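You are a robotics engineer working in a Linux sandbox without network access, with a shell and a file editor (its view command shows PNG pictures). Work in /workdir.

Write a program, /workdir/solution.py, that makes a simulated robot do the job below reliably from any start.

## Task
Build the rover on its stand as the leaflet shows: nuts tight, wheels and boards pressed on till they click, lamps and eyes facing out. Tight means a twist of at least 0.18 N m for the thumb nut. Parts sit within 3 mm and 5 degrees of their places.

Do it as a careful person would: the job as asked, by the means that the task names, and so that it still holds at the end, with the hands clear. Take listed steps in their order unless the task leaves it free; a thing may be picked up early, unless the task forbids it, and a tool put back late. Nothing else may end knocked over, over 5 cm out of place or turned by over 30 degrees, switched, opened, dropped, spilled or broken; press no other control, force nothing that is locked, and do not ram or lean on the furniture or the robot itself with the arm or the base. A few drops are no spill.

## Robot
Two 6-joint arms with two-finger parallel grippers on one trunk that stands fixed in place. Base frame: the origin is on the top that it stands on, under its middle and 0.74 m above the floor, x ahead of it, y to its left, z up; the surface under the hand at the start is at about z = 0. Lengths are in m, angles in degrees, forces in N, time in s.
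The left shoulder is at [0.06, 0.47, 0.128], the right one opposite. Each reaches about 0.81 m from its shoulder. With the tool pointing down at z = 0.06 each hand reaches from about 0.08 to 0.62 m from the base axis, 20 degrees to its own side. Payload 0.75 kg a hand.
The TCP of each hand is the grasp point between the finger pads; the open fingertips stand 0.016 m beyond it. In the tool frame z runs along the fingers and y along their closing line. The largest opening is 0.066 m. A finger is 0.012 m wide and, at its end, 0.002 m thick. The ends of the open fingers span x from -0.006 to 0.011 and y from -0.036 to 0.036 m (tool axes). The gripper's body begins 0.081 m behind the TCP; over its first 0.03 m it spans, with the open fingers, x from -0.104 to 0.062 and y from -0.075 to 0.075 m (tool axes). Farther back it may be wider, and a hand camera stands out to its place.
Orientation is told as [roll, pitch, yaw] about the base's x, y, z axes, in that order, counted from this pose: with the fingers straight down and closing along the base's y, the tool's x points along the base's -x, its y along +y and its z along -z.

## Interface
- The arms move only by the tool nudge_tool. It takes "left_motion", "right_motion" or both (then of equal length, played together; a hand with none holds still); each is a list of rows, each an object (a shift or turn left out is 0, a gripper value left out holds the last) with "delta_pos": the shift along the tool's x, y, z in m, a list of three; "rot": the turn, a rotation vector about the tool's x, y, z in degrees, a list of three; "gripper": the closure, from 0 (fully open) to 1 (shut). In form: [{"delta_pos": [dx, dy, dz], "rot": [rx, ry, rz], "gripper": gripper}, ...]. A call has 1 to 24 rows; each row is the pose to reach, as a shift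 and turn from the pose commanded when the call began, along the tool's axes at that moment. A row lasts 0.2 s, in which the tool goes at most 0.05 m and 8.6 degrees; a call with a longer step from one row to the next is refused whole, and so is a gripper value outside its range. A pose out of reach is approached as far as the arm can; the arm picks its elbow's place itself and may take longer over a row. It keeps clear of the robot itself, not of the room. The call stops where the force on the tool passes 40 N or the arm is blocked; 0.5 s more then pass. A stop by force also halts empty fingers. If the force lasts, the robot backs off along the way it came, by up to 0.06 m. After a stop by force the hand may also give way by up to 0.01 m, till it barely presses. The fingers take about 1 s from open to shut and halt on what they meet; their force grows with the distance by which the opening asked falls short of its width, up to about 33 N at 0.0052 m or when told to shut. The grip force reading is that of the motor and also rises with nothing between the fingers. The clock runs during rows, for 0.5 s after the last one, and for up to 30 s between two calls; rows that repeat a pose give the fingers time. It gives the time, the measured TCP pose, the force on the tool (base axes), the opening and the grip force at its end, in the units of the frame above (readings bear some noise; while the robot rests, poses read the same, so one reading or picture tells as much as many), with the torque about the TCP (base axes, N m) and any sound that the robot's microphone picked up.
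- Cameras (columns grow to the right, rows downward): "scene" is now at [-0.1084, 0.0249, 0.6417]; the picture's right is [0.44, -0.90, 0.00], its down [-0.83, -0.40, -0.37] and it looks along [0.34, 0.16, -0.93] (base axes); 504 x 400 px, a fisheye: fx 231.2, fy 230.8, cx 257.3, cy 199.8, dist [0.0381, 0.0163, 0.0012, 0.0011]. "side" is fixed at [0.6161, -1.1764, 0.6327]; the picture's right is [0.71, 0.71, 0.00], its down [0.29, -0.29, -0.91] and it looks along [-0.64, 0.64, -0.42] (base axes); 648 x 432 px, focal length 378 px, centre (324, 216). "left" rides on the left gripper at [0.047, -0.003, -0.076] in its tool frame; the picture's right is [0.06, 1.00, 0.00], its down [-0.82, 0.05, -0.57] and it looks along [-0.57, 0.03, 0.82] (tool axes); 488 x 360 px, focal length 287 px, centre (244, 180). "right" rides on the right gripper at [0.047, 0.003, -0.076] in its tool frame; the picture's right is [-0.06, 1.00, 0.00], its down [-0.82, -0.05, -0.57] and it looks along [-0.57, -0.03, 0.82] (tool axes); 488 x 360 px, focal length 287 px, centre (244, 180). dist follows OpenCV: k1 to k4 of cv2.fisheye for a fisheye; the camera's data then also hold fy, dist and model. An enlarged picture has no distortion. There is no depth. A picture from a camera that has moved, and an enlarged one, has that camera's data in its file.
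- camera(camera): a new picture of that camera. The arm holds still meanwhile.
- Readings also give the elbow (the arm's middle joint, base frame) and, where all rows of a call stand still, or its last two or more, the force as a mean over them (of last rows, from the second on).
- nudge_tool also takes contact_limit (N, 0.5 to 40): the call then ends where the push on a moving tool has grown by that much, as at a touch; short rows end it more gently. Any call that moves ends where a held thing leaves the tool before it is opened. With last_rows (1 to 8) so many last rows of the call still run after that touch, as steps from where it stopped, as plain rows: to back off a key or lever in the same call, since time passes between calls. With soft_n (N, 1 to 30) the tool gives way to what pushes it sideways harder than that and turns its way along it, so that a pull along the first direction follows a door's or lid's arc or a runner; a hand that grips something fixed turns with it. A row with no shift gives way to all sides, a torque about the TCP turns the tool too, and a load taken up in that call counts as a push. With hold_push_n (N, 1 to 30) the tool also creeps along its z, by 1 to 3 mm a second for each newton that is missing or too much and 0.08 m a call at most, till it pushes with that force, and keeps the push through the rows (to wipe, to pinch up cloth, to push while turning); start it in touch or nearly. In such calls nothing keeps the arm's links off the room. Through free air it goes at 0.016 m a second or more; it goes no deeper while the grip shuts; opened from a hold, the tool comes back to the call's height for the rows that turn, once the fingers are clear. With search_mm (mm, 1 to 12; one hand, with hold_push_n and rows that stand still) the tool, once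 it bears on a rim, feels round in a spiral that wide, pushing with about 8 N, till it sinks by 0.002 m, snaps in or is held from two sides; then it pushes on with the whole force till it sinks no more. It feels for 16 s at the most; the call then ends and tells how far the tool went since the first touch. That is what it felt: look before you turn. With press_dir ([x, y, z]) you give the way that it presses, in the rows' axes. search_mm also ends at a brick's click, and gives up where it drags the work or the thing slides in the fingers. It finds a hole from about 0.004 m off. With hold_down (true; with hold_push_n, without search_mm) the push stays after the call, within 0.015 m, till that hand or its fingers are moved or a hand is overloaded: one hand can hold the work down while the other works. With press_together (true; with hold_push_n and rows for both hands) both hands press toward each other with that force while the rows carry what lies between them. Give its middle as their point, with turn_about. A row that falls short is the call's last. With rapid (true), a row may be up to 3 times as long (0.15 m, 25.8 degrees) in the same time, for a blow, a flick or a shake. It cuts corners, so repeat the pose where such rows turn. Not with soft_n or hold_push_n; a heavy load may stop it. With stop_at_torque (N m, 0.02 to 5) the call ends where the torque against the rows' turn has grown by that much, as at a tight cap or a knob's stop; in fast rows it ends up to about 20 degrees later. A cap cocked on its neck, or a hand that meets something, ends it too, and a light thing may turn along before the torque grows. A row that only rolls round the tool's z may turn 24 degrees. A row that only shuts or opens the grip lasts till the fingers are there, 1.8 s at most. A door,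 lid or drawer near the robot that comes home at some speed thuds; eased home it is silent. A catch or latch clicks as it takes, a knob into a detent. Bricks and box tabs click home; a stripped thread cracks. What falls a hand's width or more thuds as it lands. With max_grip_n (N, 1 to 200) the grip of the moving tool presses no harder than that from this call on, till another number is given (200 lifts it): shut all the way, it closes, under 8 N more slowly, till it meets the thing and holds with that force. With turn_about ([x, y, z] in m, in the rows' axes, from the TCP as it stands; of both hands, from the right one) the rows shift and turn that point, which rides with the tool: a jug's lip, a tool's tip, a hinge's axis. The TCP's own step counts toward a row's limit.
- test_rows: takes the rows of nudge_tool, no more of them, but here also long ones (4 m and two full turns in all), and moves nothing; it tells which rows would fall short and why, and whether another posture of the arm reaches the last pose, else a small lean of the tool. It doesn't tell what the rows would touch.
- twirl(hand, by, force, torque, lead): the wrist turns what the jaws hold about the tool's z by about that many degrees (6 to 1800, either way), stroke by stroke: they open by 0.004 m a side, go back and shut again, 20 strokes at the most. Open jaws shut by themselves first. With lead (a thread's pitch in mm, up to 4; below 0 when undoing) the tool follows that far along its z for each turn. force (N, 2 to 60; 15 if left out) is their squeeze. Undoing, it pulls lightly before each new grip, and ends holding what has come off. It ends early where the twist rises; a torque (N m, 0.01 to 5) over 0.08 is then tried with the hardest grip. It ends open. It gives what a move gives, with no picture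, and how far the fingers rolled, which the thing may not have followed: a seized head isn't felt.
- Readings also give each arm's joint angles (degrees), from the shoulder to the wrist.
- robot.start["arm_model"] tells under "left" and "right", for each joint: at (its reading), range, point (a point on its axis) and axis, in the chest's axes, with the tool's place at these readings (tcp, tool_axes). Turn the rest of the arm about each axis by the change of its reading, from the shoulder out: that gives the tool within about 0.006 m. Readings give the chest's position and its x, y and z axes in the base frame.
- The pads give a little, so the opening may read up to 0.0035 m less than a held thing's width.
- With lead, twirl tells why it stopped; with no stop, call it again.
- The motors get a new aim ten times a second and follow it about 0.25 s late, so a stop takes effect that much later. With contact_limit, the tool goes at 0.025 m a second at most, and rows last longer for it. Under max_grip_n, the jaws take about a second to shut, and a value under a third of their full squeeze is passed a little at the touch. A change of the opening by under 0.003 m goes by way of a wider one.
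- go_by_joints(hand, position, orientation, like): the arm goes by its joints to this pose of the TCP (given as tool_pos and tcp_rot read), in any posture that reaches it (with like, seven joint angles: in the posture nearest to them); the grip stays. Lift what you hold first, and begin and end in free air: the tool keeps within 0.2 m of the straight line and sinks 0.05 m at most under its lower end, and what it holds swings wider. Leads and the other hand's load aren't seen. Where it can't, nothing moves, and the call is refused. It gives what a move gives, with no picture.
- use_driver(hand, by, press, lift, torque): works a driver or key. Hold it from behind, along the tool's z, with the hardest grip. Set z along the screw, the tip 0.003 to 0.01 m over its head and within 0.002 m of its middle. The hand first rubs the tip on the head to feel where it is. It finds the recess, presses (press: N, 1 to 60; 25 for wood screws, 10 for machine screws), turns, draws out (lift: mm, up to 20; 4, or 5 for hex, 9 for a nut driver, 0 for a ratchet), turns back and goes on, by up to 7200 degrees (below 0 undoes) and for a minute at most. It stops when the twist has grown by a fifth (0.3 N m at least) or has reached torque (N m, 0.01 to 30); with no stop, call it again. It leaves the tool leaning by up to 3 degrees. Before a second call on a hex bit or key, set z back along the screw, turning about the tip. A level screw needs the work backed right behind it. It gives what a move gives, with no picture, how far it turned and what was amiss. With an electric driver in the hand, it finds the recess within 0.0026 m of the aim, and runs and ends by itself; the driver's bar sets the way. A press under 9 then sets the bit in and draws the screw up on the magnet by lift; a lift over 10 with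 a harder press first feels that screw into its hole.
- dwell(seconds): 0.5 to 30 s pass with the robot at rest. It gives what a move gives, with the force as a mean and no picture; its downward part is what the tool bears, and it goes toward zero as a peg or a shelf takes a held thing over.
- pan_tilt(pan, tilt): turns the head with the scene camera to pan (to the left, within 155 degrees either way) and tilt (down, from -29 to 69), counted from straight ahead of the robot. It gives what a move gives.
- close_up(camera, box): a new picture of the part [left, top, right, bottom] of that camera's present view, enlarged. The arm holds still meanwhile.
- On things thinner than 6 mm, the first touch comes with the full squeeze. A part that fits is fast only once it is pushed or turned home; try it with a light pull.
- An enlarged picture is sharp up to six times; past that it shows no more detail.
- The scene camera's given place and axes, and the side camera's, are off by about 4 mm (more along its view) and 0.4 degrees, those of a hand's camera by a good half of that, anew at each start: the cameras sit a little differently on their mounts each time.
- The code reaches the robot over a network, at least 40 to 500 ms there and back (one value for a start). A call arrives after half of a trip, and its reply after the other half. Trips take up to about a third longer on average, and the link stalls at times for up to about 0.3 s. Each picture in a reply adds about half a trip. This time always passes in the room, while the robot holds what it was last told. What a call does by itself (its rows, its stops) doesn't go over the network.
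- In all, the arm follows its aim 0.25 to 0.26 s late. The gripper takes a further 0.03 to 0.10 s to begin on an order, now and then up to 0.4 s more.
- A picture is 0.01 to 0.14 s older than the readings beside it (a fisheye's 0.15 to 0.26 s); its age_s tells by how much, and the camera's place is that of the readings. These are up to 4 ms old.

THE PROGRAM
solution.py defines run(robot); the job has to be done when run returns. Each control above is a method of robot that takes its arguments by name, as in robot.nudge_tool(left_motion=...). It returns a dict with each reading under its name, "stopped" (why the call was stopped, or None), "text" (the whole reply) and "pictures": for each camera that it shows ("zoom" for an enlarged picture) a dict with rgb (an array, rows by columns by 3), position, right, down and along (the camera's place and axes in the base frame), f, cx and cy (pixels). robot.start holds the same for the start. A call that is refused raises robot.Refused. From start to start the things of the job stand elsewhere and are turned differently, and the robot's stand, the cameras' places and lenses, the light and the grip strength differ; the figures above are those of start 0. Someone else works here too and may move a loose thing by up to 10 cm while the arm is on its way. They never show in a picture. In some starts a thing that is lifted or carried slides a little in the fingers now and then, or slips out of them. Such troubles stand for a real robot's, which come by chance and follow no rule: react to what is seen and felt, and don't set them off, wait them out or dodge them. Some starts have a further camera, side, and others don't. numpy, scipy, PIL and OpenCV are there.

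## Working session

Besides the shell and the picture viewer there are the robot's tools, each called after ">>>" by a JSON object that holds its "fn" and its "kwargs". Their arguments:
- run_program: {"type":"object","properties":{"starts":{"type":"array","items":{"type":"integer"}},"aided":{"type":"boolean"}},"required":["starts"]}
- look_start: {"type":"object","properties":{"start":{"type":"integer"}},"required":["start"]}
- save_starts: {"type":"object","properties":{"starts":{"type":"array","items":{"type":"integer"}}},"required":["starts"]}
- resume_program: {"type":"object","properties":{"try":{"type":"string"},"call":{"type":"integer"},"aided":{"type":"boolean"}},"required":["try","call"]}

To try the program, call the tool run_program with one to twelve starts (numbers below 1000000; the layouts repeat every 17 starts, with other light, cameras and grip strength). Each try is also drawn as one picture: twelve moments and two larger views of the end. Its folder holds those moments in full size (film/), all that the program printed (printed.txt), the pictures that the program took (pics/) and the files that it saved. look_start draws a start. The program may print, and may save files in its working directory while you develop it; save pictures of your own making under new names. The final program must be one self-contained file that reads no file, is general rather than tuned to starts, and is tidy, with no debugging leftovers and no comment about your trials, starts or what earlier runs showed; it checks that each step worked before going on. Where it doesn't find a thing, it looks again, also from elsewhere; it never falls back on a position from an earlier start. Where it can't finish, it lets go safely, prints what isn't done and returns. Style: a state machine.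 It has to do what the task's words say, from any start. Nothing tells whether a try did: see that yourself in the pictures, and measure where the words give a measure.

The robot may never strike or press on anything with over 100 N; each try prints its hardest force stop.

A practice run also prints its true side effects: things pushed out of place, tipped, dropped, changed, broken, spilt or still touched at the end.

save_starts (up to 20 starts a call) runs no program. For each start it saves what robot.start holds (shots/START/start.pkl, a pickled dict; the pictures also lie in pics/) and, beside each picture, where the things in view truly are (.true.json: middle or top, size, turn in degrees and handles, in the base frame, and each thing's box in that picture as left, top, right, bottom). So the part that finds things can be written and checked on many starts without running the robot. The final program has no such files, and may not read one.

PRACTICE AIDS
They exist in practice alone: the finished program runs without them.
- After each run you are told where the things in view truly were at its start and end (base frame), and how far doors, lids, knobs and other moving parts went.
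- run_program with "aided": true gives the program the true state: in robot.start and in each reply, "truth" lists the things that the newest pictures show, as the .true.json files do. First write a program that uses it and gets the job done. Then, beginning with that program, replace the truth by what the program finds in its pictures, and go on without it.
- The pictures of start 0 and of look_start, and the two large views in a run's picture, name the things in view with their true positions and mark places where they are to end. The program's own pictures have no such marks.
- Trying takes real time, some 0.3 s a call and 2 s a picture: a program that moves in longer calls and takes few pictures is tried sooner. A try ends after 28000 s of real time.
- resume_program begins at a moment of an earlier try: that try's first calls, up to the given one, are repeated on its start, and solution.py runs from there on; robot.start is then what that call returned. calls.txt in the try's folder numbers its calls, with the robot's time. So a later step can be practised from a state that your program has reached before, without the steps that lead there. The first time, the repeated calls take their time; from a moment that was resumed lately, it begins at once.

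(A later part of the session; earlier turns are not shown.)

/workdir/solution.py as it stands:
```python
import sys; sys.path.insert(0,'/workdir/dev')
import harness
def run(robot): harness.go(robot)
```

```bash
cd /workdir && ls . src dev tools runs && wc -l src/* dev/* && cat solution.py
```

```text
.:
dev
old
pics
runs
shots
solution.py
src
start0
tmp
tools

dev:
__pycache__
an1.py
an2.py
an3.py
an4.py
an5.py
an6.py
an7.py
an8.py
ba.py
base.py
dry.py
fing.py
harness.py
kin.py
lib.py
models.py
ortho.py
ov.py
params.json
plot.py
reg.py
stiff.py

runs:
002_start0
003_start0
004_start10
004_start5
005_start1
005_start2
006_start1
006_start2
007_start5
008_start0
008_start1
008_start10
008_start11
008_start2
008_start3
008_start4
008_start5
008_start6
008_start7
008_start8
008_start9
009_start0
009_start1
009_start2
010_start1
010_start2
010_start6

src:
a_geometry.py
b_shapes.py
c_kit.py
d_vision.py
e_arm.py
f_bench.py
g_leaflet.py
h_job.py

tools:
__pycache__
fr.py
mont.py
ov.py
show.py
     73 src/a_geometry.py
    163 src/b_shapes.py
    153 src/c_kit.py
    201 src/d_vision.py
    316 src/e_arm.py
    183 src/f_bench.py
     62 src/g_leaflet.py
    251 src/h_job.py
      0 dev/__pycache__
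      9 dev/an1.py
      7 dev/an2.py
     14 dev/an3.py
     12 dev/an4.py
     27 dev/an5.py
     24 dev/an6.py
     21 dev/an7.py
     19 dev/an8.py
     73 dev/ba.py
     73 dev/base.py
     17 dev/dry.py
     43 dev/fing.py
     87 dev/harness.py
     26 dev/kin.py
     24 dev/lib.py
     87 dev/models.py
     17 dev/ortho.py
      5 dev/ov.py
      0 dev/params.json
     15 dev/plot.py
     29 dev/reg.py
     19 dev/stiff.py
   2050 totalwc: dev/__pycache__: Is a directory
```

```bash
cd /workdir && cat src/a_geometry.py src/b_shapes.py src/c_kit.py
```

```text
from dataclasses import dataclass

import cv2
import numpy as np
from scipy.spatial import ConvexHull
from scipy.spatial.transform import Rotation


# ---------------------------------------------------------------- geometry
# Lengths are in mm and angles in degrees; a pose is a 4 x 4 matrix.

def shift(x=0.0, y=0.0, z=0.0):
    pose = np.eye(4)
    pose[:3, 3] = x, y, z
    return pose


def turn(x=0.0, y=0.0, z=0.0):
    """The pose that turns by a rotation vector."""
    pose = np.eye(4)
    pose[:3, :3] = cv2.Rodrigues(np.radians([x, y, z]).astype(float))[0]
    return pose


def twist(six):
    return shift(*six[:3]) @ turn(*six[3:])


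def untwist(pose):
    return np.r_[pose[:3, 3], Rotation.from_matrix(pose[:3, :3]).as_rotvec(degrees=True)]


def inv(pose):
    out = np.eye(4)
    out[:3, :3] = pose[:3, :3].T
    out[:3, 3] = -pose[:3, :3].T @ pose[:3, 3]
    return out


def rigid(axes, origin):
    """The pose nearest to these axes (columns) at this origin."""
    u, _, vt = np.linalg.svd(axes)
    pose = shift(*origin)
    pose[:3, :3] = u @ vt
    return pose


def carry(pose, points):
    return np.asarray(points, float) @ pose[:3, :3].T + pose[:3, 3]


def unit(vectors):
    return vectors / (np.linalg.norm(vectors, axis=-1, keepdims=True) + 1e-12)


def dot(a, b):
    return np.einsum('...i,...i->...', a, b)


def norm(vector):
    return float(np.linalg.norm(vector))


def wrap(angle, period=360.0):
    return (angle + period / 2) % period - period / 2


def heading(pose):
    return float(np.degrees(np.arctan2(pose[1, 0], pose[0, 0])))


def lean(pose):
    return float(np.degrees(np.arccos(np.clip(pose[2, 2], -1, 1))))


# ---------------------------------------------------------------- shapes

def spread(length, spacing):
    """Places from 0 to 1, evenly along a length."""
    count = int(round(length / spacing))
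    return (np.arange(count) + 0.5) / max(count, 1)


class Solid:
    """A box, or a cylinder along `axis` in that box, with rounded edges."""

    def __init__(self, x, y, z, colour, rounding=0.0, weight=1.0, axis=None):
        self.lo, self.hi = np.sort(np.array([x, y, z], float), axis=1).T
        self.colour, self.rounding, self.weight, self.axis = colour, rounding, weight, axis

    def edges(self, spacing):
        """Rows of place in the box (0 to 1), tangent, both face normals, and a flank flag."""
        size, eye, rows = self.hi - self.lo, np.eye(3), []
        for a in range(3) if self.axis is None else [self.axis]:
            along, b, c = eye[a], eye[(a + 1) % 3], eye[(a + 2) % 3]
            if self.axis is None:
                rows += [np.r_[s * along + i * b + j * c, along, (2 * i - 1) * b, (2 * j - 1) * c, 0]
                         for i in (0, 1) for j in (0, 1) for s in spread(size[a], spacing)]
                continue
            rows += [np.r_[s * along + (b + c) / 2, side * along, b, c, 1]
                     for side in (-1, 1) for s in spread(size[a], spacing)]
            for s in spread(max(np.pi * size[(a + 1) % 3], 14 * spacing), spacing):
                out = np.cos(2 * np.pi * s) * b + np.sin(2 * np.pi * s) * c
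                rows += [np.r_[i * along + (b + c + out) / 2, np.cross(along, out), out, (2 * i - 1) * along, 0]
                         for i in (0, 1)]
        return np.array(rows).reshape(-1, 13)

    def hit(self, origin, rays):
        """Distance along each unit ray to the solid, infinite where it misses."""
        near, far = np.zeros(len(rays)), np.full(len(rays), np.inf)
        for a in range(3) if self.axis is None else [self.axis]:
            t0, t1 = (self.lo[a] - origin[a]) / rays[:, a], (self.hi[a] - origin[a]) / rays[:, a]
            near, far = np.maximum(near, np.minimum(t0, t1)), np.minimum(far, np.maximum(t0, t1))
        if self.axis is not None:
            across = [(self.axis + 1) % 3, (self.axis + 2) % 3]
            o, d = (origin - (self.lo + self.hi) / 2)[across], rays[:, across]
            a, b = dot(d, d), d @ o
            gap = b * b - a * (o @ o - (self.hi - self.lo)[across[0]] ** 2 / 4)
            root = np.sqrt(np.maximum(gap, 0))
            near = np.maximum(near, (-b - root) / a)
            far = np.where(gap > 0, np.minimum(far, (-b + root) / a), -1)
        return np.where(near < far, near, np.inf)

    def distance(self, points):
        """About how far outside each point lies."""
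        beyond = np.maximum(self.lo - points, points - self.hi)
        if self.axis is not None:
            across = [(self.axis + 1) % 3, (self.axis + 2) % 3]
            radial = np.linalg.norm((points - (self.lo + self.hi) / 2)[:, across], axis=1)
            beyond[:, across] = (radial - (self.hi - self.lo)[across[0]] / 2)[:, None]
        return beyond.max(1)


class Hull:
    """A convex solid given by its corners."""

    def __init__(self, corners, colour, weight=1.0):
        self.hull = ConvexHull(np.array(corners, float))
        self.lo, self.hi = self.hull.min_bound, self.hull.max_bound
        self.planes = np.unique(self.hull.equations.round(5), axis=0)
        self.colour, self.rounding, self.weight = colour, 0.0, weight

    def edges(self, spacing):
        hull, rows = self.hull, []
        for face, others in enumerate(hull.neighbors):
            for corner, other in enumerate(others):
                normals = hull.equations[[face, other], :3]
                if other > face and dot(*normals) < 0.95:
                    a, b = hull.points[np.delete(hull.simplices[face], corner)]
                    rows += [np.r_[(a + s * (b - a) - self.lo) / (self.hi - self.lo), unit(b - a), normals.ravel(), 0]
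                             for s in spread(norm(b - a), spacing)]
        return np.array(rows).reshape(-1, 13)

    def hit(self, origin, rays):
        slope = rays @ self.planes[:, :3].T + 1e-12
        t = -(self.planes[:, :3] @ origin + self.planes[:, 3]) / slope
        near, far = np.where(slope < 0, t, 0).max(1), np.where(slope > 0, t, np.inf).min(1)
        return np.where(np.maximum(near, 0) < far, near, np.inf)

    def distance(self, points):
        return (points @ self.planes[:, :3].T + self.planes[:, 3]).max(1)


class Shape:
    """A thing made of solids, with points spread along their edges."""

    def __init__(self, *solids, spacing=2.0):
        self.solids, self.spacing = solids, spacing
        self.lo = np.min([s.lo for s in solids], axis=0)
        self.hi = np.max([s.hi for s in solids], axis=0)
        parts = [s.edges(spacing if s.weight else 4 * spacing) for s in solids]
        self.owner = np.repeat(np.arange(len(solids)), [len(p) for p in parts])
        rows = np.vstack(parts)
        self.place, self.tangent, self.face1, self.face2 = np.split(rows[:, :12], 4, axis=1)
        self.flank = rows[:, 12] > 0
        lo, hi = (np.array([getattr(s, end) for s in solids])[self.owner] for end in ('lo', 'hi'))
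        self.corner = lo + self.place * (hi - lo)
        self.radius = dot(hi - lo, np.abs(self.face1)) / 2 * self.flank
        self.rounding = np.array([s.rounding for s in solids])[self.owner] * ~self.flank
        self.weight = np.array([s.weight for s in solids])[self.owner]

    def box(self):
        return np.array([[x, y, z] for x in (self.lo[0], self.hi[0]) for y in (self.lo[1], self.hi[1])
                         for z in (self.lo[2], self.hi[2])])

    def distance(self, points, most):
        """How far the nearest of the points lies outside, up to `most`."""
        points = points[np.all((points > self.lo - most) & (points < self.hi + most), axis=1)]
        return min(solid.distance(points).min(initial=most) for solid in self.solids) if len(points) else most

    def gap(self, other, pose, most=5.0):
        """The room between this shape and another that has `pose` in this one's frame."""
        corners = carry(pose, other.box())
        if np.any(corners.min(0) > self.hi + most) or np.any(corners.max(0) < self.lo - most):
            return most
        return min(self.distance(carry(pose, other.corner), most), other.distance(carry(inv(pose), self.corner), most))

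    def outline(self, eye):
        """For each edge point as seen from `eye`: its sharp and its rounded place, the way
        out of the solid across the line of sight, and how well it can be measured."""
        sight = unit(self.corner - eye)
        out = unit(np.cross(self.tangent, sight))
        both = self.face1 + self.face2
        cos1, cos2 = -dot(self.face1, sight), -dot(self.face2, sight)
        crease = (np.minimum(cos1, cos2) > 0) & ~self.flank
        out *= np.where(self.flank | (dot(out, both) > 0), 1, -1)[:, None]
        sharp = self.corner + out * self.radius[:, None]
        bulge = np.where(crease[:, None], both * 0.707, out)
        point = sharp + self.rounding[:, None] * (bulge - both)
        weight = self.weight * np.where(crease, 0.5 / (1 + (self.rounding / 0.4) ** 2), 1)
        weight = weight * (self.flank | (np.maximum(cos1, cos2) > 0))
        return sharp, point, out, weight


class Body:
    """A frame in the tree of poses, with a shape or without."""

    def __init__(self, name, parent=None, local=None, shape=None):
        self.name, self.parent, self.shape = name, parent, shape
        self.local = np.eye(4) if local is None else local

    @property
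    def pose(self):
        return self.local if self.parent is None else self.parent.pose @ self.local

    @pose.setter
    def pose(self, pose):
        pose = pose if self.parent is None else inv(self.parent.pose) @ pose
        self.local = rigid(pose[:3, :3], pose[:3, 3])

    def attach(self, parent):
        pose, self.parent = self.pose, parent
        self.pose = pose

    def rides_on(self, other):
        return self is other or (self.parent is not None and self.parent.rides_on(other))


# ---------------------------------------------------------------- the kit
# A part's frame lies in the middle of its underside; x points to the rover's rear.

BLACK, GREY, STEEL, WOOD = (35, 32, 30), (125, 118, 110), (140, 134, 128), (190, 160, 115)
ORANGE, YELLOW, WHITE, GREEN = (180, 80, 30), (190, 145, 20), (190, 175, 155), (35, 85, 40)
BLUE, PURPLE, TEAL, RED, ANY = (45, 70, 140), (90, 45, 115), (45, 95, 115), (160, 35, 28), (np.nan,) * 3
TRAY_FLOOR = 4.0


def span(half, middle=0.0):
    return middle - half, middle + half


def rod(x, y, radius, z, colour, **more):
    return Solid(span(radius, x), span(radius, y), z, colour, axis=2, **more)


def axle(x, z, radius, y, colour, **more):
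    return Solid(span(radius, x), y, span(radius, z), colour, axis=1, **more)


def hole(x, y, radius, z):
    return rod(x, y, radius, (z - 0.05, z + 0.02), ANY, weight=0.5)


def finger_shape(side):
    def level(z, bulge=0.0):
        inner, outer = 0.078 * z, min(1.55 + 0.41 * z, 25)
        return [(x, side * y, z) for x, y in ((-5.05 - 0.36 * z - bulge / 4, inner), (5.05 + 0.315 * z, inner),
                                              (-5.05 - 0.21 * z - bulge, outer), (5.05 + 0.19 * z, outer))]

    return Shape(Hull(level(0) + level(32), BLACK), Hull(level(32) + level(48), BLACK, 0),
                 Hull(level(48) + level(63, 11) + level(75, 11), BLACK, 0), spacing=1.0)


def stand_shape():
    return Shape(Solid(span(72), span(52), (0, 7.6), STEEL, 0.6), Solid(span(52), span(24), (7.6, 30), STEEL, 0.9),
                 *(rod(42 * s, -13 * s, 3, (30, 38.6), ANY, rounding=1.5) for s in (1, -1)))


def chassis_shape():
    solids = [Solid((-68, 74), span(24), (0, 3), BLACK, 0.3), Solid((-26.7, 44.5), span(43), (0, 3), BLACK, 0.3)]
    for s in (1, -1):
        outer, inner, across = span(0.05, 42.9 * s), span(0.05, 18.2 * s), (18.2 * s, 43 * s)
        low = (((-24.6, 42.3), outer, 10.3), ((-24.6, 42.3), inner, 10.3), ((-26.7, -24.6), across, 12.3),
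               ((42.3, 44.5), across, 12.3), (span(0.05, 31.4 * s), span(17), 8))
        tall = (((-23, -16), outer), ((-8, -0.8), outer), ((-23, -0.8), inner))
        solids += [Solid(x, y, (3, z), BLACK, weight=0.5) for x, y, z in low]
        solids += [Solid(x, y, (10.3, 18.2), BLACK, weight=0.5) for x, y in tall]
        solids += [rod(54 * s, 0, 2.85, (3, 51), ANY, rounding=1.5), hole(42 * s, -13 * s, 3.6, 3)]
    return Shape(*solids)


def deck_shape():
    solids = [Solid((-83, 70), span(30), (0, 3), ORANGE, 0.4), Solid(span(20), span(3), (3, 8.8), ORANGE, 0.8, 0.3)]
    walls = [(span(0.05, x), span(24.6), 9.7) for x in (-82.6, -69.1)]
    for s in (1, -1):
        walls += [(span(28.2), span(0.05, y * s), 7.6) for y in (18.9, 29.9)]
        walls += [(span(0.05, x), (18.9 * s, 29.9 * s), 7.6) for x in span(28.2)]
        walls.append(((-82.6, -69.1), span(0.05, 24.6 * s), 9.7))
        solids.append(hole(54 * s, 0, 3.5, 3))
    return Shape(*solids, *(Solid(x, y, (3, z), ORANGE, weight=0.4) for x, y, z in walls))


def motor_shape(side):
    return Shape(Solid((-31.9, 5), span(9.15), (0, 22), YELLOW, 1.5),
                 axle(-21, 11.2, 2.6, (9.15 * side, 21.1 * side), WHITE, rounding=0.8),
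                 Solid((5, 11.8), span(8.2), span(10.8, 11.2), WHITE, 1.5, 0.5),
                 Solid((11.8, 27), span(8), span(10, 11.2), ANY, 4, 0),
                 Solid((27, 31.6), span(6.9), span(9.2, 11.2), BLACK, 2, 0.5), spacing=1.5)


def wheel_shape():
    """The wheel's frame lies in its middle; the hub points along y."""
    return Shape(axle(0, 0, 29.8, span(4.6), BLACK, rounding=1), axle(0, 0, 5.6, (4.6, 13.2), BLACK),
                 axle(0, 0, 2.8, (13.15, 13.22), ANY, weight=0.5), axle(0, 0, 7, (-4.8, -4.6), YELLOW), spacing=1.5)


def computer_shape():
    vents = [Solid(span(0.6, x), (0, 10.9), (10.95, 11.02), BLACK, weight=0.3) for x in range(-18, 19, 4)]
    return Shape(Solid(span(29.8), span(14.8), (0, 11), WHITE, 1.2), Solid(span(20), (-11.2, -6.9), (11, 15.3), BLACK, 1),
                 *vents, spacing=1.5)


def green_board_shape():
    return Shape(Solid(span(30), span(15), (7.8, 9.8), GREEN, 0.3),
                 Solid(span(28.9), (9.35, 14.8), (0, 7.8), BLACK), Solid(span(28.9), (-14.8, -3.9), (0, 7.8), BLACK),
                 Solid(span(1.65, -18), span(7), (9.8, 14.7), BLACK, 1),
                 Solid(span(2.45, 18), span(5), (9.8, 14.7), BLACK, 1),
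                 Solid(span(3.5), span(3.5, 4), (9.8, 10.8), BLACK, weight=0.5),
                 Solid(span(3), span(2, -8), (9.8, 10.8), BLACK, weight=0.5), spacing=1.5)


def small_board_shape(colour, chip):
    return Shape(Solid(span(8), span(10.95), (9, 11), colour, 0.3), Solid(span(7.85), span(10.85), (0, 9), BLACK),
                 chip, spacing=1.0)


def light_bar_shape():
    """The lamps face along -x."""
    lamps = [Solid((-3.6, -3), span(2.45, y), span(2.45, 10.9), WHITE, weight=0.5) for y in (-18, -6, 6, 18)]
    return Shape(Solid(span(3), span(25.8), (0, 17), WHITE, 1), Solid((-3.05, -2.5), span(24), (6.9, 15), BLACK),
                 *lamps, spacing=1.5)


def range_finder_shape():
    """The eyes face along -x."""
    eyes = [Solid((-11, -4), span(7.4, y), span(7.4, 17.7), ANY, axis=0, weight=0.5) for y in (-12, 12)]
    return Shape(Solid(span(4), span(21.9), (0, 26.9), RED, 1), *eyes, spacing=1.5)


def tray_shape(x, y, holders=()):
    rims = [Solid((x[0] + 10, x[1] - 10), side, (0, 12), GREY, 1, 0.3) for side in ((y[0], y[0] + 3), (y[1] - 3, y[1]))]
    rims += [Solid(side, (y[0] + 10, y[1] - 10), (0, 12), GREY, 1, 0.3) for side in ((x[0], x[0] + 3), (x[1] - 3, x[1]))]
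    return Shape(Solid(x, y, (0, TRAY_FLOOR), GREY, weight=0), *rims,
                 *(Solid(hx, hy, (TRAY_FLOOR, top), GREY) for hx, hy, top in holders), spacing=4.0)


GRIPPER_BODY = Shape(Solid((-59, 62), span(80), (93, 130), BLACK), Solid((62, 107), span(35), (93, 130), BLACK), spacing=12.0)
BATTERY = Shape(Solid(span(28.7), span(16.8), (0, 29.8), TEAL, 2))
SPACER = Shape(rod(0, 0, 7.95, (0, 33.9), WHITE), hole(0, 0, 3.35, 33.9), spacing=1.0)
NUT = Shape(rod(0, 0, 13, (0, 13.4), BLACK), hole(0, 0, 3.2, 13.4), spacing=1.0)
BLUE_BOARD = small_board_shape(BLUE, Solid(span(2.9), span(2.9), (11, 12), BLACK, weight=0.5))
PURPLE_BOARD = small_board_shape(PURPLE, Solid(span(4.7), span(5.8), (11, 13.3), ANY, 0.3))

# How the kit is packed: each tray's shape, and its parts with their shapes and places.
PACKING = {
    'frame tray': (tray_shape((-198.1, 96.2), (-157.3, 67.1)), {
        'chassis': (chassis_shape(), shift(-3, 0, 21.7)),
        'deck': (deck_shape(), shift(5, -103, 13.7)),
        'battery': (BATTERY, shift(-143, 17, 4)),
        'front nut': (NUT, shift(-119, -61, 4)),
        'rear nut': (NUT, shift(-119, -113, 4)),
        'front spacer': (SPACER, shift(-167, -61, 4)),
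        'rear spacer': (SPACER, shift(-167, -113, 4))}),
    'electronics tray': (tray_shape((-152.5, 142.2), (-183, 40.4), (
        (span(22, 87.1), span(7, -145.2), 12), (span(22, -2.7), span(7, -136.3), 12),
        (span(4.2, -118), span(27.6, -24), 8.8), (span(4.2, -118), span(27.6, -114), 8.8),
        (span(5.6, -66.8), span(23.2, -124), 10.1))), {
        'right motor': (motor_shape(-1), shift(88, -3.5, 4)),
        'left motor': (motor_shape(1), shift(88, -77.5, 4)),
        'right wheel': (wheel_shape(), shift(87.1, -145.2, 34)),
        'left wheel': (wheel_shape(), shift(-2.7, -136.3, 34) @ turn(z=180)),
        'computer': (computer_shape(), shift(0, 0, 4)),
        'green board': (green_board_shape(), shift(0, -67, 4)),
        'blue board': (BLUE_BOARD, shift(-70, 4, 4)),
        'purple board': (PURPLE_BOARD, shift(-70, -52, 4)),
        'right light bar': (light_bar_shape(), shift(-118, -114, 4)),
        'left light bar': (light_bar_shape(), shift(-118, -24, 4)),
        'range finder': (range_finder_shape(), shift(-66.8, -124, 4))}),
}
```

```bash
cd /workdir && cat src/d_vision.py
```

```text
# ---------------------------------------------------------------- vision

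class View:
    """A pinhole picture taken by the camera `camera`, which is a Body."""

    def __init__(self, picture, camera):
        self.rgb, self.f, self.camera = picture['rgb'], picture['f'], camera
        self.centre = np.array([picture['cx'], picture['cy']]) - 0.5
        self.smooth = cv2.GaussianBlur(self.rgb.astype(np.float32), (0, 0), 0.8)

    def project(self, points):
        seen = carry(inv(self.camera.pose), points)
        depth = np.maximum(seen[..., 2:], 1.0)
        return self.f * seen[..., :2] / depth + self.centre, seen

    def contains(self, pixels, margin):
        return np.all((pixels > margin) & (pixels < np.array(self.rgb.shape[1::-1]) - 1 - margin), axis=-1)

    def sample(self, pixels, image=None):
        return cv2.remap(self.smooth if image is None else image, pixels.astype(np.float32), None,
                         cv2.INTER_LINEAR, borderMode=cv2.BORDER_REPLICATE)


def cast(scene, origin, rays):
    """The nearest solid along each ray: distance, body index, solid index and colour."""
    depth = np.full(len(rays), np.inf)
    which, solid_of = np.full(len(rays), -1), np.full(len(rays), -1)
    colour = np.full((len(rays), 3), np.nan)
    for index, body in enumerate(scene):
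        back = inv(body.pose)
        eye, way = carry(back, origin), rays @ back[:3, :3].T + 1e-9
        near = np.flatnonzero(Solid(*zip(body.shape.lo, body.shape.hi), None).hit(eye, way) < depth)
        if not len(near):
            continue
        hits = np.array([solid.hit(eye, way[near]) for solid in body.shape.solids])
        first, distance = hits.argmin(0), hits.min(0)
        closer = distance < depth[near]
        near, first = near[closer], first[closer]
        depth[near], which[near], solid_of[near] = distance[closer], index, first
        colour[near] = np.array([solid.colour for solid in body.shape.solids], float)[first]
    return depth, which, solid_of, colour


class Edges:
    """The edge points of `bodies` that a view should show, and the edges found near them."""

    def __init__(self, view, bodies, scene, gap=5.0):
        self.view, self.bodies = view, bodies
        eye, rows = view.camera.pose[:3, 3], []
        for index, body in enumerate(bodies):
            shape, pose = body.shape, body.pose
            sharp, point, out, weight = shape.outline(carry(inv(pose), eye))
            pixels, seen = view.project(carry(pose, point))
            share = np.minimum(1, shape.spacing * view.f / np.maximum(seen[:, 2], 1) / gap)
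            chosen = (np.arange(len(point)) * 0.618034) % 1 < share
            k = np.flatnonzero(chosen & (weight > 0.03) & (seen[:, 2] > 20) & view.contains(pixels, 3))
            rows.append(np.c_[point[k], carry(pose, sharp[k]), out[k] @ pose[:3, :3].T,
                              shape.tangent[k] @ pose[:3, :3].T, weight[k], k, shape.owner[k],
                              np.full(len(k), index), np.full(len(k), scene.index(body))])
        rows = np.vstack(rows)
        sharp, out, owner, own = rows[:, 3:6], rows[:, 6:9], rows[:, 14], rows[:, 16]
        distance = np.linalg.norm(sharp - eye, axis=1)
        aside = np.maximum(0.2, 0.9 * distance / view.f)
        rays = unit(np.vstack([sharp - out * aside[:, None], sharp + out * aside[:, None]]) - eye)
        depth, which, solid, colour = (np.stack(np.split(a, 2)) for a in cast(scene, eye, rays))
        mine = (which == own) & (solid == owner)
        depth = np.minimum(depth, 1e4)
        hidden = (~mine & (depth < distance - 1.0 - 4 * aside)).any(0)
        step = np.nan_to_num(colour[1] - colour[0])
        alike = (colour[0] == colour[1]).all(1)
        seam = alike & ~mine.all(0) & (np.abs(depth[0] - depth[1]) < 1.0 + 4 * aside)
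        keep = mine.any(0) & ~hidden & ~seam
        rows, step, alike = rows[keep], step[keep], alike[keep]
        self.points, self.index, self.body = rows[:, :3], rows[:, 13].astype(int), rows[:, 15].astype(int)
        self.clear = np.linalg.norm(step, axis=1) > 45
        self.step = unit(step)
        self.weight = rows[:, 12] * np.where(self.clear, 1.0, np.where(alike, 0.3, 0.5))
        self.pixels, seen = view.project(self.world())
        along = unit(view.project(self.world() + 0.1 * rows[:, 9:12])[0] - self.pixels)
        outward = view.project(self.world() + 0.1 * rows[:, 6:9])[0] - self.pixels
        self.normal = along[:, ::-1] * [1, -1]
        self.normal *= np.sign(dot(self.normal, outward))[:, None]
        self.along, self.scale = along, view.f / seen[:, 2]

    def __len__(self):
        return len(self.points)

    def world(self):
        poses = np.array([body.pose for body in self.bodies])[self.body]
        return np.einsum('nij,nj->ni', poses[:, :3, :3], self.points) + poses[:, :3, 3]

    def contrast(self, slope, level):
        """How much a colour slope across each edge point is like the one expected there."""
        size = np.linalg.norm(slope, axis=-1)
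        agree = dot(slope, self.step[:, None]) / (size + 1e-6)
        size = size * np.where(self.clear[:, None], np.clip(0.4 + agree, 0.05, 1), 1)
        ratio = (size / (3.0 + 0.045 * level)) ** 2
        return size, ratio / (1 + ratio)

    def seek(self, reach):
        """Keep the best few edges within `reach` pixels of each point, along its normal."""
        steps = np.arange(-reach - 2, reach + 3)
        line = self.pixels[:, None] + steps[None, :, None] * self.normal[:, None]
        profile = sum(self.view.sample(line + s * self.along[:, None]) for s in (-1.5, 0, 1.5)) / 3
        size, strength = self.contrast((profile[:, 2:] - profile[:, :-2]) / 2, profile[:, 1:-1].mean(-1))
        before, here, after = size[:, :-2], size[:, 1:-1], size[:, 2:]
        around = cv2.dilate(size.astype(np.float32), np.ones((1, 7), np.uint8))[:, 1:-1]
        peaks = strength[:, 1:-1] * ((here > before) & (here >= after)) * here / (around + 1e-6)
        peaks *= self.view.contains(line[:, 2:-2], 1)
        place = steps[2:-2] + np.clip((after - before) / (2 * (2 * here - before - after) + 1e-6), -0.5, 0.5)
        best = np.argsort(-peaks, axis=1)[:, :4]
        self.found, self.strength = (np.take_along_axis(a, best, axis=1) for a in (place, peaks))

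    def misses(self, width):
        """Each point's distance to its likeliest edge in pixels, and the belief in that edge."""
        pixels, seen = self.view.project(self.world())
        miss = self.found - dot(pixels - self.pixels, self.normal)[:, None]
        width = np.maximum(width, 0.2 * self.scale)[:, None]
        belief = self.strength / (1 + (miss / width) ** 2) ** 2
        best = belief.argmax(1)[:, None]
        return np.take_along_axis(miss, best, 1)[:, 0], np.take_along_axis(belief, best, 1)[:, 0], seen

    def slopes(self, seen):
        """How each point moves across its edge in the picture as it moves in the room."""
        across = np.c_[self.normal, -dot(self.normal, seen[:, :2]) / seen[:, 2]] * self.view.f / seen[:, 2:]
        return across @ self.view.camera.pose[:3, :3].T

    def trust(self, belief, width):
        return self.weight * belief / (0.6 ** 2 + (0.25 * self.scale) ** 2 + (0.3 * width) ** 2)

    def slide(self, reach):
        """The shift of all points within `reach` pixels that meets most edges, and its score."""
        pitch = max(1.5, reach / 14)
        image = cv2.GaussianBlur(self.view.smooth, (0, 0), 0.6 * pitch)
        grid = np.arange(-reach, reach + 0.1, pitch)
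        shifts = np.stack(np.meshgrid(grid, grid), axis=-1).reshape(-1, 2)
        at, half = (self.pixels[:, None] + shifts).astype(np.float32), 0.6 * pitch * self.normal[:, None]
        outer, inner = self.view.sample(at + half, image), self.view.sample(at - half, image)
        strength = self.contrast((outer - inner) / 3, (outer[..., 1] + inner[..., 1]) / 2)[1]
        score = self.weight @ strength / self.weight.sum() * (1 - 0.1 * dot(shifts, shifts) / reach ** 2)
        return shifts[score.argmax()], score.max()


class Fit:
    """Moves the bodies in `free` till the edges of `bodies` lie on those in the views.

    `free` gives each movable body's doubt along and about its own axes. `reaches` are the
    search ranges of the rounds in pixels; `slide` is that of a first rough shift."""

    def __init__(self, views, bodies, scene, free, reaches=(10, 4), slide=0):
        self.free = list(free)
        self.first = [body.local for body in self.free]
        self.stiffness = 1 / np.maximum(np.concatenate([free[body] for body in self.free]), 1e-4) ** 2
        for count, reach in enumerate(reaches):
            self.edges = [edges for edges in (Edges(view, bodies, scene) for view in views) if len(edges)]
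            for edges in self.edges:
                if slide and not count:
                    sparse = Edges(edges.view, bodies, scene, gap=max(5, len(edges) / 40))
                    edges.pixels = edges.pixels + (sparse if len(sparse) else edges).slide(slide)[0]
                edges.seek(reach)
            if slide and not count:
                self.step(None)
            for width in np.geomspace(reach * 0.7, max(1.0, reach / 6), 6):
                self.step(width)

    def step(self, width):
        gone = np.concatenate([untwist(inv(first) @ body.local) for body, first in zip(self.free, self.first)])
        normal, pull = np.diag(self.stiffness), -self.stiffness * gone
        for edges in self.edges:
            miss, belief, seen = edges.misses(width or 1)
            if width is None:
                miss, belief = dot(edges.pixels - edges.view.project(edges.world())[0], edges.normal), 0.01
            rows, trust = self.jacobian(edges, seen), edges.trust(belief, width or 10)
            normal, pull = normal + rows.T @ (rows * trust[:, None]), pull + rows.T @ (trust * miss)
        self.covariance = np.linalg.inv(normal)
        for body, change in zip(self.free, (self.covariance @ pull).reshape(-1, 6)):
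            body.local = body.local @ twist(change)

    def jacobian(self, edges, seen):
        slope, points, columns = edges.slopes(seen), edges.world(), []
        for body in self.free:
            sign = np.array([b.rides_on(body) for b in edges.bodies], float) - edges.view.camera.rides_on(body)
            pose = body.pose
            local = slope @ pose[:3, :3] * sign[edges.body, None]
            columns += [local, np.radians(np.cross(carry(inv(pose), points), local))]
        return np.hstack(columns)

    def match(self, body=None, view=None):
        """The share of a body's edge points that lie on edges, and how many were in sight."""
        met = total = 0.0
        for edges in self.edges:
            if view in (None, edges.view):
                weight = edges.weight * (True if body is None else edges.body == edges.bodies.index(body))
                met, total = met + weight @ np.minimum(1, 2 * edges.misses(2.0)[1]), total + weight.sum()
        return met / max(total, 1e-6), total

    def doubt(self, body):
        start = 6 * self.free.index(body)
        return np.sqrt(np.diag(self.covariance)[start:start + 6])
```

```bash
cd /workdir && cat src/e_arm.py
```

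```text
# ---------------------------------------------------------------- the arms
# A hand's frame lies between the fingertips: y along the closing line, z up the fingers,
# x away from the hand's camera.

TCP_TO_HAND = shift(2.9, 0, 16) @ turn(y=180)


def tcp_pose(reply, side):
    axes = Rotation.from_euler('xyz', reply[side + '_tcp_rot'], degrees=True).as_matrix()
    return rigid(axes, np.multiply(reply[side + '_tool_pos'], 1e3)) @ turn(y=180)


def camera_pose(picture):
    return rigid(np.transpose([picture['right'], picture['down'], picture['along']]),
                 np.multiply(picture['position'], 1e3))


class Chain:
    """The kinematics of an arm's six joints."""

    JOINTS = [0, 1, 3, 4, 5, 6]
    LINK_KG = np.array([0, 0.8, 0.32, 0.41, 0.12, 0.65])

    def __init__(self, model, chest):
        self.at, self.limits = (np.array(model[key])[self.JOINTS] for key in ('at', 'range'))
        self.points = (np.array(model['point'])[self.JOINTS] + chest) * 1e3
        self.axes = unit(np.array(model['axis'])[self.JOINTS])
        self.hand = rigid(np.transpose(model['tool_axes']), np.add(model['tcp'], chest) * 1e3) @ TCP_TO_HAND

    def links(self, joints):
        """The hand's pose, and a point on each joint's axis with that axis."""
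        pose, points, axes = np.eye(4), [], []
        for point, axis, angle in zip(self.points, self.axes, joints - self.at):
            points.append(carry(pose, point))
            axes.append(pose[:3, :3] @ axis)
            swing = turn(*axis * angle)
            swing[:3, 3] = point - swing[:3, :3] @ point
            pose = pose @ swing
        return pose @ self.hand, np.array(points), np.array(axes)

    def forward(self, joints):
        return self.links(joints)[0]

    def jacobian(self, joints):
        """The hand's pose, and its motion along and about its own axes for a degree of each joint."""
        pose, points, axes = self.links(joints)
        rotation = pose[:3, :3]
        return pose, np.hstack([np.radians(np.cross(axes, pose[:3, 3] - points)) @ rotation, axes @ rotation]).T

    def inverse(self, goal, joints):
        for _ in range(25):
            pose, jacobian = self.jacobian(joints)
            miss = untwist(inv(pose) @ goal)
            if np.abs(miss).max() < 2e-3:
                break
            change = np.linalg.solve(jacobian.T @ jacobian + 1e-4 * np.eye(6), jacobian.T @ miss)
            joints = joints + change / max(1, np.abs(change).max() / 25)
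        return joints

    def loads(self, joints):
        """The torque of the arm's weight about each joint, in N m."""
        _, points, axes = self.links(joints)
        middles = (points + np.vstack([points[1:], points[-1:]])) / 2
        levers = np.array([self.LINK_KG[j:] @ (middles[j:] - points[j]) for j in range(6)])
        return dot(np.cross(levers, [0, 0, -9.81e-3]), axes)


class Calibration:
    """A Kalman filter for where a hand truly is: it learns each joint's offset and sag, the
    shoulder's place, and a rest that holds only near the present posture."""

    OFFSET, SAG, SHOULDER, REST = slice(0, 6), slice(6, 12), slice(12, 15), slice(15, 21)
    REST_DOUBT = np.array([1, 1, 1, 0.2, 0.2, 0.25])
    PLAY = np.array([0.15, 0.15, 0.15, 0.05, 0.05, 0.05])

    def __init__(self, chain, joints):
        self.chain, self.joints, self.state = chain, joints, np.zeros(21)
        self.state[self.SAG] = 0, 0.03, 0.2, 0, 0, 0
        self.covariance = np.diag(np.r_[[2.5] * 6, 0.01, 0.1, 0.3, 1, 1, 0.01, 6, 6, 3, self.REST_DOUBT] ** 2)

    def bend(self, joints):
        return self.state[self.OFFSET] + self.state[self.SAG] * self.chain.loads(joints)

    def pose(self, joints):
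        return (shift(*self.state[self.SHOULDER]) @ self.chain.forward(joints + self.bend(joints))
                @ twist(self.state[self.REST]))

    def inverse(self, pose, joints):
        goal = shift(*-self.state[self.SHOULDER]) @ pose @ inv(twist(self.state[self.REST]))
        bent = self.chain.inverse(goal, joints + self.bend(joints))
        return bent - self.bend(bent - self.bend(bent))

    def slopes(self, joints):
        pose, jacobian = self.chain.jacobian(joints + self.bend(joints))
        return np.hstack([jacobian, jacobian * self.chain.loads(joints),
                          np.vstack([pose[:3, :3].T, np.zeros((3, 3))]), np.eye(6)])

    def moved(self, joints):
        kept = np.ones(21)
        kept[self.REST] = np.exp(-norm((joints - self.joints) * [1, 1, 1, 0.5, 0.5, 0.3]) / 25)
        self.state, self.joints = self.state * kept, joints
        self.covariance = self.covariance * np.outer(kept, kept)
        self.covariance[self.REST, self.REST] += np.diag(self.REST_DOUBT ** 2 * (1 - kept[self.REST] ** 2))

    def doubt(self):
        slopes = self.slopes(self.joints)
        return np.sqrt(np.diag(slopes @ self.covariance @ slopes.T))

    def learn(self, seen, covariance):
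        before = self.state
        for _ in range(3):
            slopes = self.slopes(self.joints)
            miss = untwist(inv(self.pose(self.joints)) @ seen) + slopes @ (self.state - before)
            gain = self.covariance @ slopes.T @ np.linalg.inv(
                slopes @ self.covariance @ slopes.T + covariance + np.diag(self.PLAY ** 2))
            self.state = before + gain @ miss
        self.covariance = (np.eye(21) - gain @ slopes) @ self.covariance


class Stopped(Exception):
    """A move ended early."""


class Arm:
    """Moves a hand to true poses, leading each joint by what weight and friction hold back."""

    OPEN = 66.0
    STIFFNESS = np.radians([100, 400, 350, 78, 37, 10])  # N m for a degree
    LEAST_ELBOW_BEND = 27.0
    WALL_Y = 548.0  # the left elbow must stay short of the wall

    def __init__(self, robot, side):
        self.robot, self.side, start = robot, side, robot.start
        self.chain = Chain(start['arm_model'][side], start['chest position'])
        self.joints = np.array(start[side + '_joint angles'])[Chain.JOINTS]
        self.calibration = Calibration(self.chain, self.joints)
        self.hand = Body(side + ' hand', shape=GRIPPER_BODY)
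        mount = inv(tcp_pose(start, side) @ TCP_TO_HAND) @ camera_pose(start['pictures'][side])
        self.camera = Body(side, self.hand, mount)
        self.fingers = [Body('finger', self.hand, shape=finger_shape(s)) for s in (1, -1)]
        self.aim, self.trim, self.heard = self.joints, np.zeros(6), ''
        self.note(start)

    def note(self, reply):
        """Take in the readings of a reply."""
        self.reply = reply
        rounded = np.array(reply[self.side + '_joint angles'])[Chain.JOINTS]
        pose, jacobian = self.chain.jacobian(rounded)
        weights = 1 / np.array([0.12, 0.12, 0.12, 0.04, 0.04, 0.04])
        miss, jacobian = untwist(inv(pose) @ tcp_pose(reply, self.side) @ TCP_TO_HAND) * weights, jacobian.T * weights
        self.joints = rounded + np.linalg.solve(jacobian @ jacobian.T + np.eye(6) / 0.04 ** 2, jacobian @ miss)
        self.calibration.moved(self.joints)
        self.hand.pose = self.calibration.pose(self.joints)
        self.set_opening(reply[self.side + '_gripper_width'] * 1e3)

    def set_opening(self, opening):
        self.opening = opening
        for finger, s in zip(self.fingers, (1, -1)):
            finger.local = shift(y=s * opening / 2)

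    def reset_aim(self):
        """Give the motors a known aim at the present pose."""
        self.aim = self.joints + self.drag(self.joints)[0]
        tcp = self.chain.forward(self.aim) @ inv(TCP_TO_HAND) @ turn(y=180)
        self.note(self.robot.go_by_joints(
            hand=self.side, position=(tcp[:3, 3] / 1e3).tolist(),
            orientation=Rotation.from_matrix(tcp[:3, :3]).as_euler('xyz', degrees=True).tolist(),
            like=list(self.reply[self.side + '_joint angles'])))

    # Postures

    def posture(self, pose):
        """The joint readings, elbow up, that put the hand at a pose."""
        out = pose[:3, 3] - self.chain.points[0]
        seed = np.array([np.degrees(np.arctan2(out[1], out[0])) * self.chain.axes[0, 2], 0, 100, 0, 80, 0])
        seed[5] = heading(inv(self.chain.forward(seed)) @ pose) * dot(self.chain.axes[5], self.chain.hand[:3, 2])
        joints = self.calibration.inverse(pose, seed)
        return np.r_[joints[:5], wrap(joints[5])]

    def strain(self, joints, pose):
        """1 where the arm is stretched too far for a pose, -1 where its elbow nears the wall."""
        if joints[2] < self.LEAST_ELBOW_BEND or norm((self.calibration.pose(joints) - pose)[:3, 3]) > 1:
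            return 1
        return -int(self.chain.links(joints + self.calibration.bend(joints))[1][2, 1] > self.WALL_Y)

    def reaches(self, pose, spare=4.0):
        joints, limits = self.posture(pose), self.chain.limits
        return not self.strain(joints, pose) and bool(np.all((joints > limits[:, 0] + spare) & (joints < limits[:, 1] - spare)))

    def clears_body(self, pose):
        """Whether the robot would let the hand go to a pose, with a little to spare."""
        aim = self.chain.forward(self.posture(pose))
        inward = unit((self.chain.points[0] - aim[:3, 3]) * [1, 1, 0])
        rows = self.rows([shift(*4 * inward) @ shift(z=z) @ aim for z in (60, -2)])
        text = self.robot.test_rows(**{self.side + '_motion': rows})['text']
        return 'fall short' not in text or ('another posture' in text and "robot's body" not in text)

    def leaned(self, pose):
        """The pose, leaned about the fingertips as far as it takes to ease the arm."""
        across = np.cross([0, 0, 1], unit((self.chain.points[0] - pose[:3, 3]) * [1, 1, 0]))
        for _ in range(20):
            strain = self.strain(self.posture(pose), pose)
            if not strain:
                break
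            pose = shift(*pose[:3, 3]) @ turn(*across * 3 * strain) @ shift(*-pose[:3, 3]) @ pose
        return pose

    def line(self, joints, goal):
        """Postures along the straight line from a posture to a pose."""
        first = self.calibration.pose(joints)
        way, postures = untwist(inv(first) @ goal), [joints]
        for share in np.linspace(0, 1, 2 + int(np.abs(way).max() / 6))[1:]:
            postures.append(self.calibration.inverse(first @ twist(way * share), postures[-1]))
        return postures

    def swing(self, joints, goal):
        """Postures along a level arc from a posture to a pose."""
        heights = np.linspace(self.calibration.pose(joints)[2, 3], goal[2, 3], 7)
        postures = []
        for between, height in zip(np.linspace(joints, self.posture(goal), 7), heights):
            pose = self.calibration.pose(between)
            postures.append(self.calibration.inverse(self.leaned(shift(z=height - pose[2, 3]) @ pose), between))
        return postures

    def paced(self, postures, step):
        """One posture for each row: at most `step` mm apart, and closer at both ends."""
        poses = [self.chain.forward(joints) for joints in postures]
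        ways = np.array([untwist(inv(a) @ b) for a, b in zip(poses, poses[1:])])
        gone = np.r_[0, np.cumsum(np.maximum(np.linalg.norm(ways[:, :3], axis=1),
                                             np.linalg.norm(ways[:, 3:], axis=1) * max(1, step / 7.2)))]
        for count in range(1, 400):
            ramp = np.minimum(np.arange(count), 8)
            steps = np.minimum(step, np.minimum(4 * 2.5 ** ramp, 1.5 * 2.5 ** ramp[::-1]))
            if steps.sum() >= gone[-1]:
                break
        marks = np.cumsum(steps) / steps.sum() * gone[-1]
        return list(np.transpose([np.interp(marks, gone, column) for column in np.transpose(postures)]))

    # Aims

    def drag(self, joints):
        """The middle and the half width of the range in which each motor's aim leaves its joint at rest."""
        loads = self.chain.loads(joints)
        return (self.trim - 0.11 * loads - [0, 0.24, 0, 0, 0, 0],
                0.07 * np.abs(loads) + [0.1, 0.28, 0.1, 0.12, 0.15, 0.1])

    def give(self, joints, force):
        """By how much each motor's aim must lead for the hand to push with a force."""
        pose, jacobian = self.chain.jacobian(joints)
        return np.degrees(jacobian[:3].T @ (force @ pose[:3, :3])) / 1e3 / self.STIFFNESS

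    def rows(self, poses):
        back = TCP_TO_HAND @ inv(self.chain.forward(self.aim))
        steps = [untwist(back @ pose @ inv(TCP_TO_HAND)) for pose in poses]
        return [{'delta_pos': (step[:3] / 1e3).tolist(), 'rot': step[3:].tolist()} for step in steps]

    def send(self, aims, opening=None, **options):
        """Give the motors these aims, one for each row."""
        queue, before = [], self.aim
        for aim in aims:
            way = untwist(inv(self.chain.forward(before)) @ self.chain.forward(aim))
            queue += list(np.linspace(before, aim, 2 + int(max(norm(way[:3]) / 44, norm(way[3:]) / 8.2)))[1:])
            before = aim
        for first in range(0, len(queue), 24):
            batch = queue[first:first + 24]
            rows = self.rows([self.chain.forward(aim) for aim in batch])
            if opening is not None:
                rows[0]['gripper'] = float(np.clip(1 - opening / self.OPEN, 0, 1))
            self.note(self.robot.nudge_tool(**{self.side + '_motion': rows}, **options))
            self.aim, self.heard = batch[-1], self.heard + self.reply['text']
            if self.reply['stopped'] or 'commanded pose' in self.reply['text']:
                self.aim = self.joints
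                raise Stopped(self.reply['stopped'] or 'out of reach')

    def follow(self, postures, opening=None):
        """Go through postures, one for each row."""
        aims, before = [], self.joints
        lead = self.aim - self.joints - self.drag(self.joints)[0]
        for joints in postures:
            middle, friction = self.drag(joints)
            lead, before = np.clip(np.clip(lead, -friction, friction) + 8 * (joints - before), -friction, friction), joints
            aims.append(joints + middle + lead)
        self.send(aims, opening)

    # Moves

    def move(self, goal, step=20.0, opening=None, free=True):
        """Go straight to a pose. What a move through free air misses trims the next."""
        postures = self.paced(self.line(self.joints, goal), step)
        self.follow(postures, opening)
        if free:
            self.trim = np.clip(0.9 * self.trim + 0.35 * (postures[-1] - self.joints), -0.5, 0.5)

    def travel(self, goal, height, opening=None):
        """Rise to a height, swing over, and come down to a pose."""
        here = self.hand.pose
        postures = self.line(self.joints, self.leaned(shift(z=max(0, height - here[2, 3])) @ here))
        postures += self.swing(postures[-1], self.leaned(shift(z=max(0, height - goal[2, 3])) @ goal))
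        postures += self.line(postures[-1], self.leaned(goal))
        self.trim = self.trim / 2
        self.follow(self.paced(postures, 36), opening)

    def push(self, force, rows=5, joints=None):
        """Build up a push, given in the base's axes, where the hand stands."""
        joints = self.joints if joints is None else joints
        middle, friction = self.drag(joints)
        extra = self.give(joints, np.asarray(force, float))
        self.send(np.linspace(self.aim, joints + middle + extra + np.clip(4 * extra, -friction, friction), rows + 1)[1:])

    def relax(self):
        self.push([0, 0, 0], 2)

    def grip(self, opening, **options):
        self.send([self.aim] * 2, opening, **options)
```

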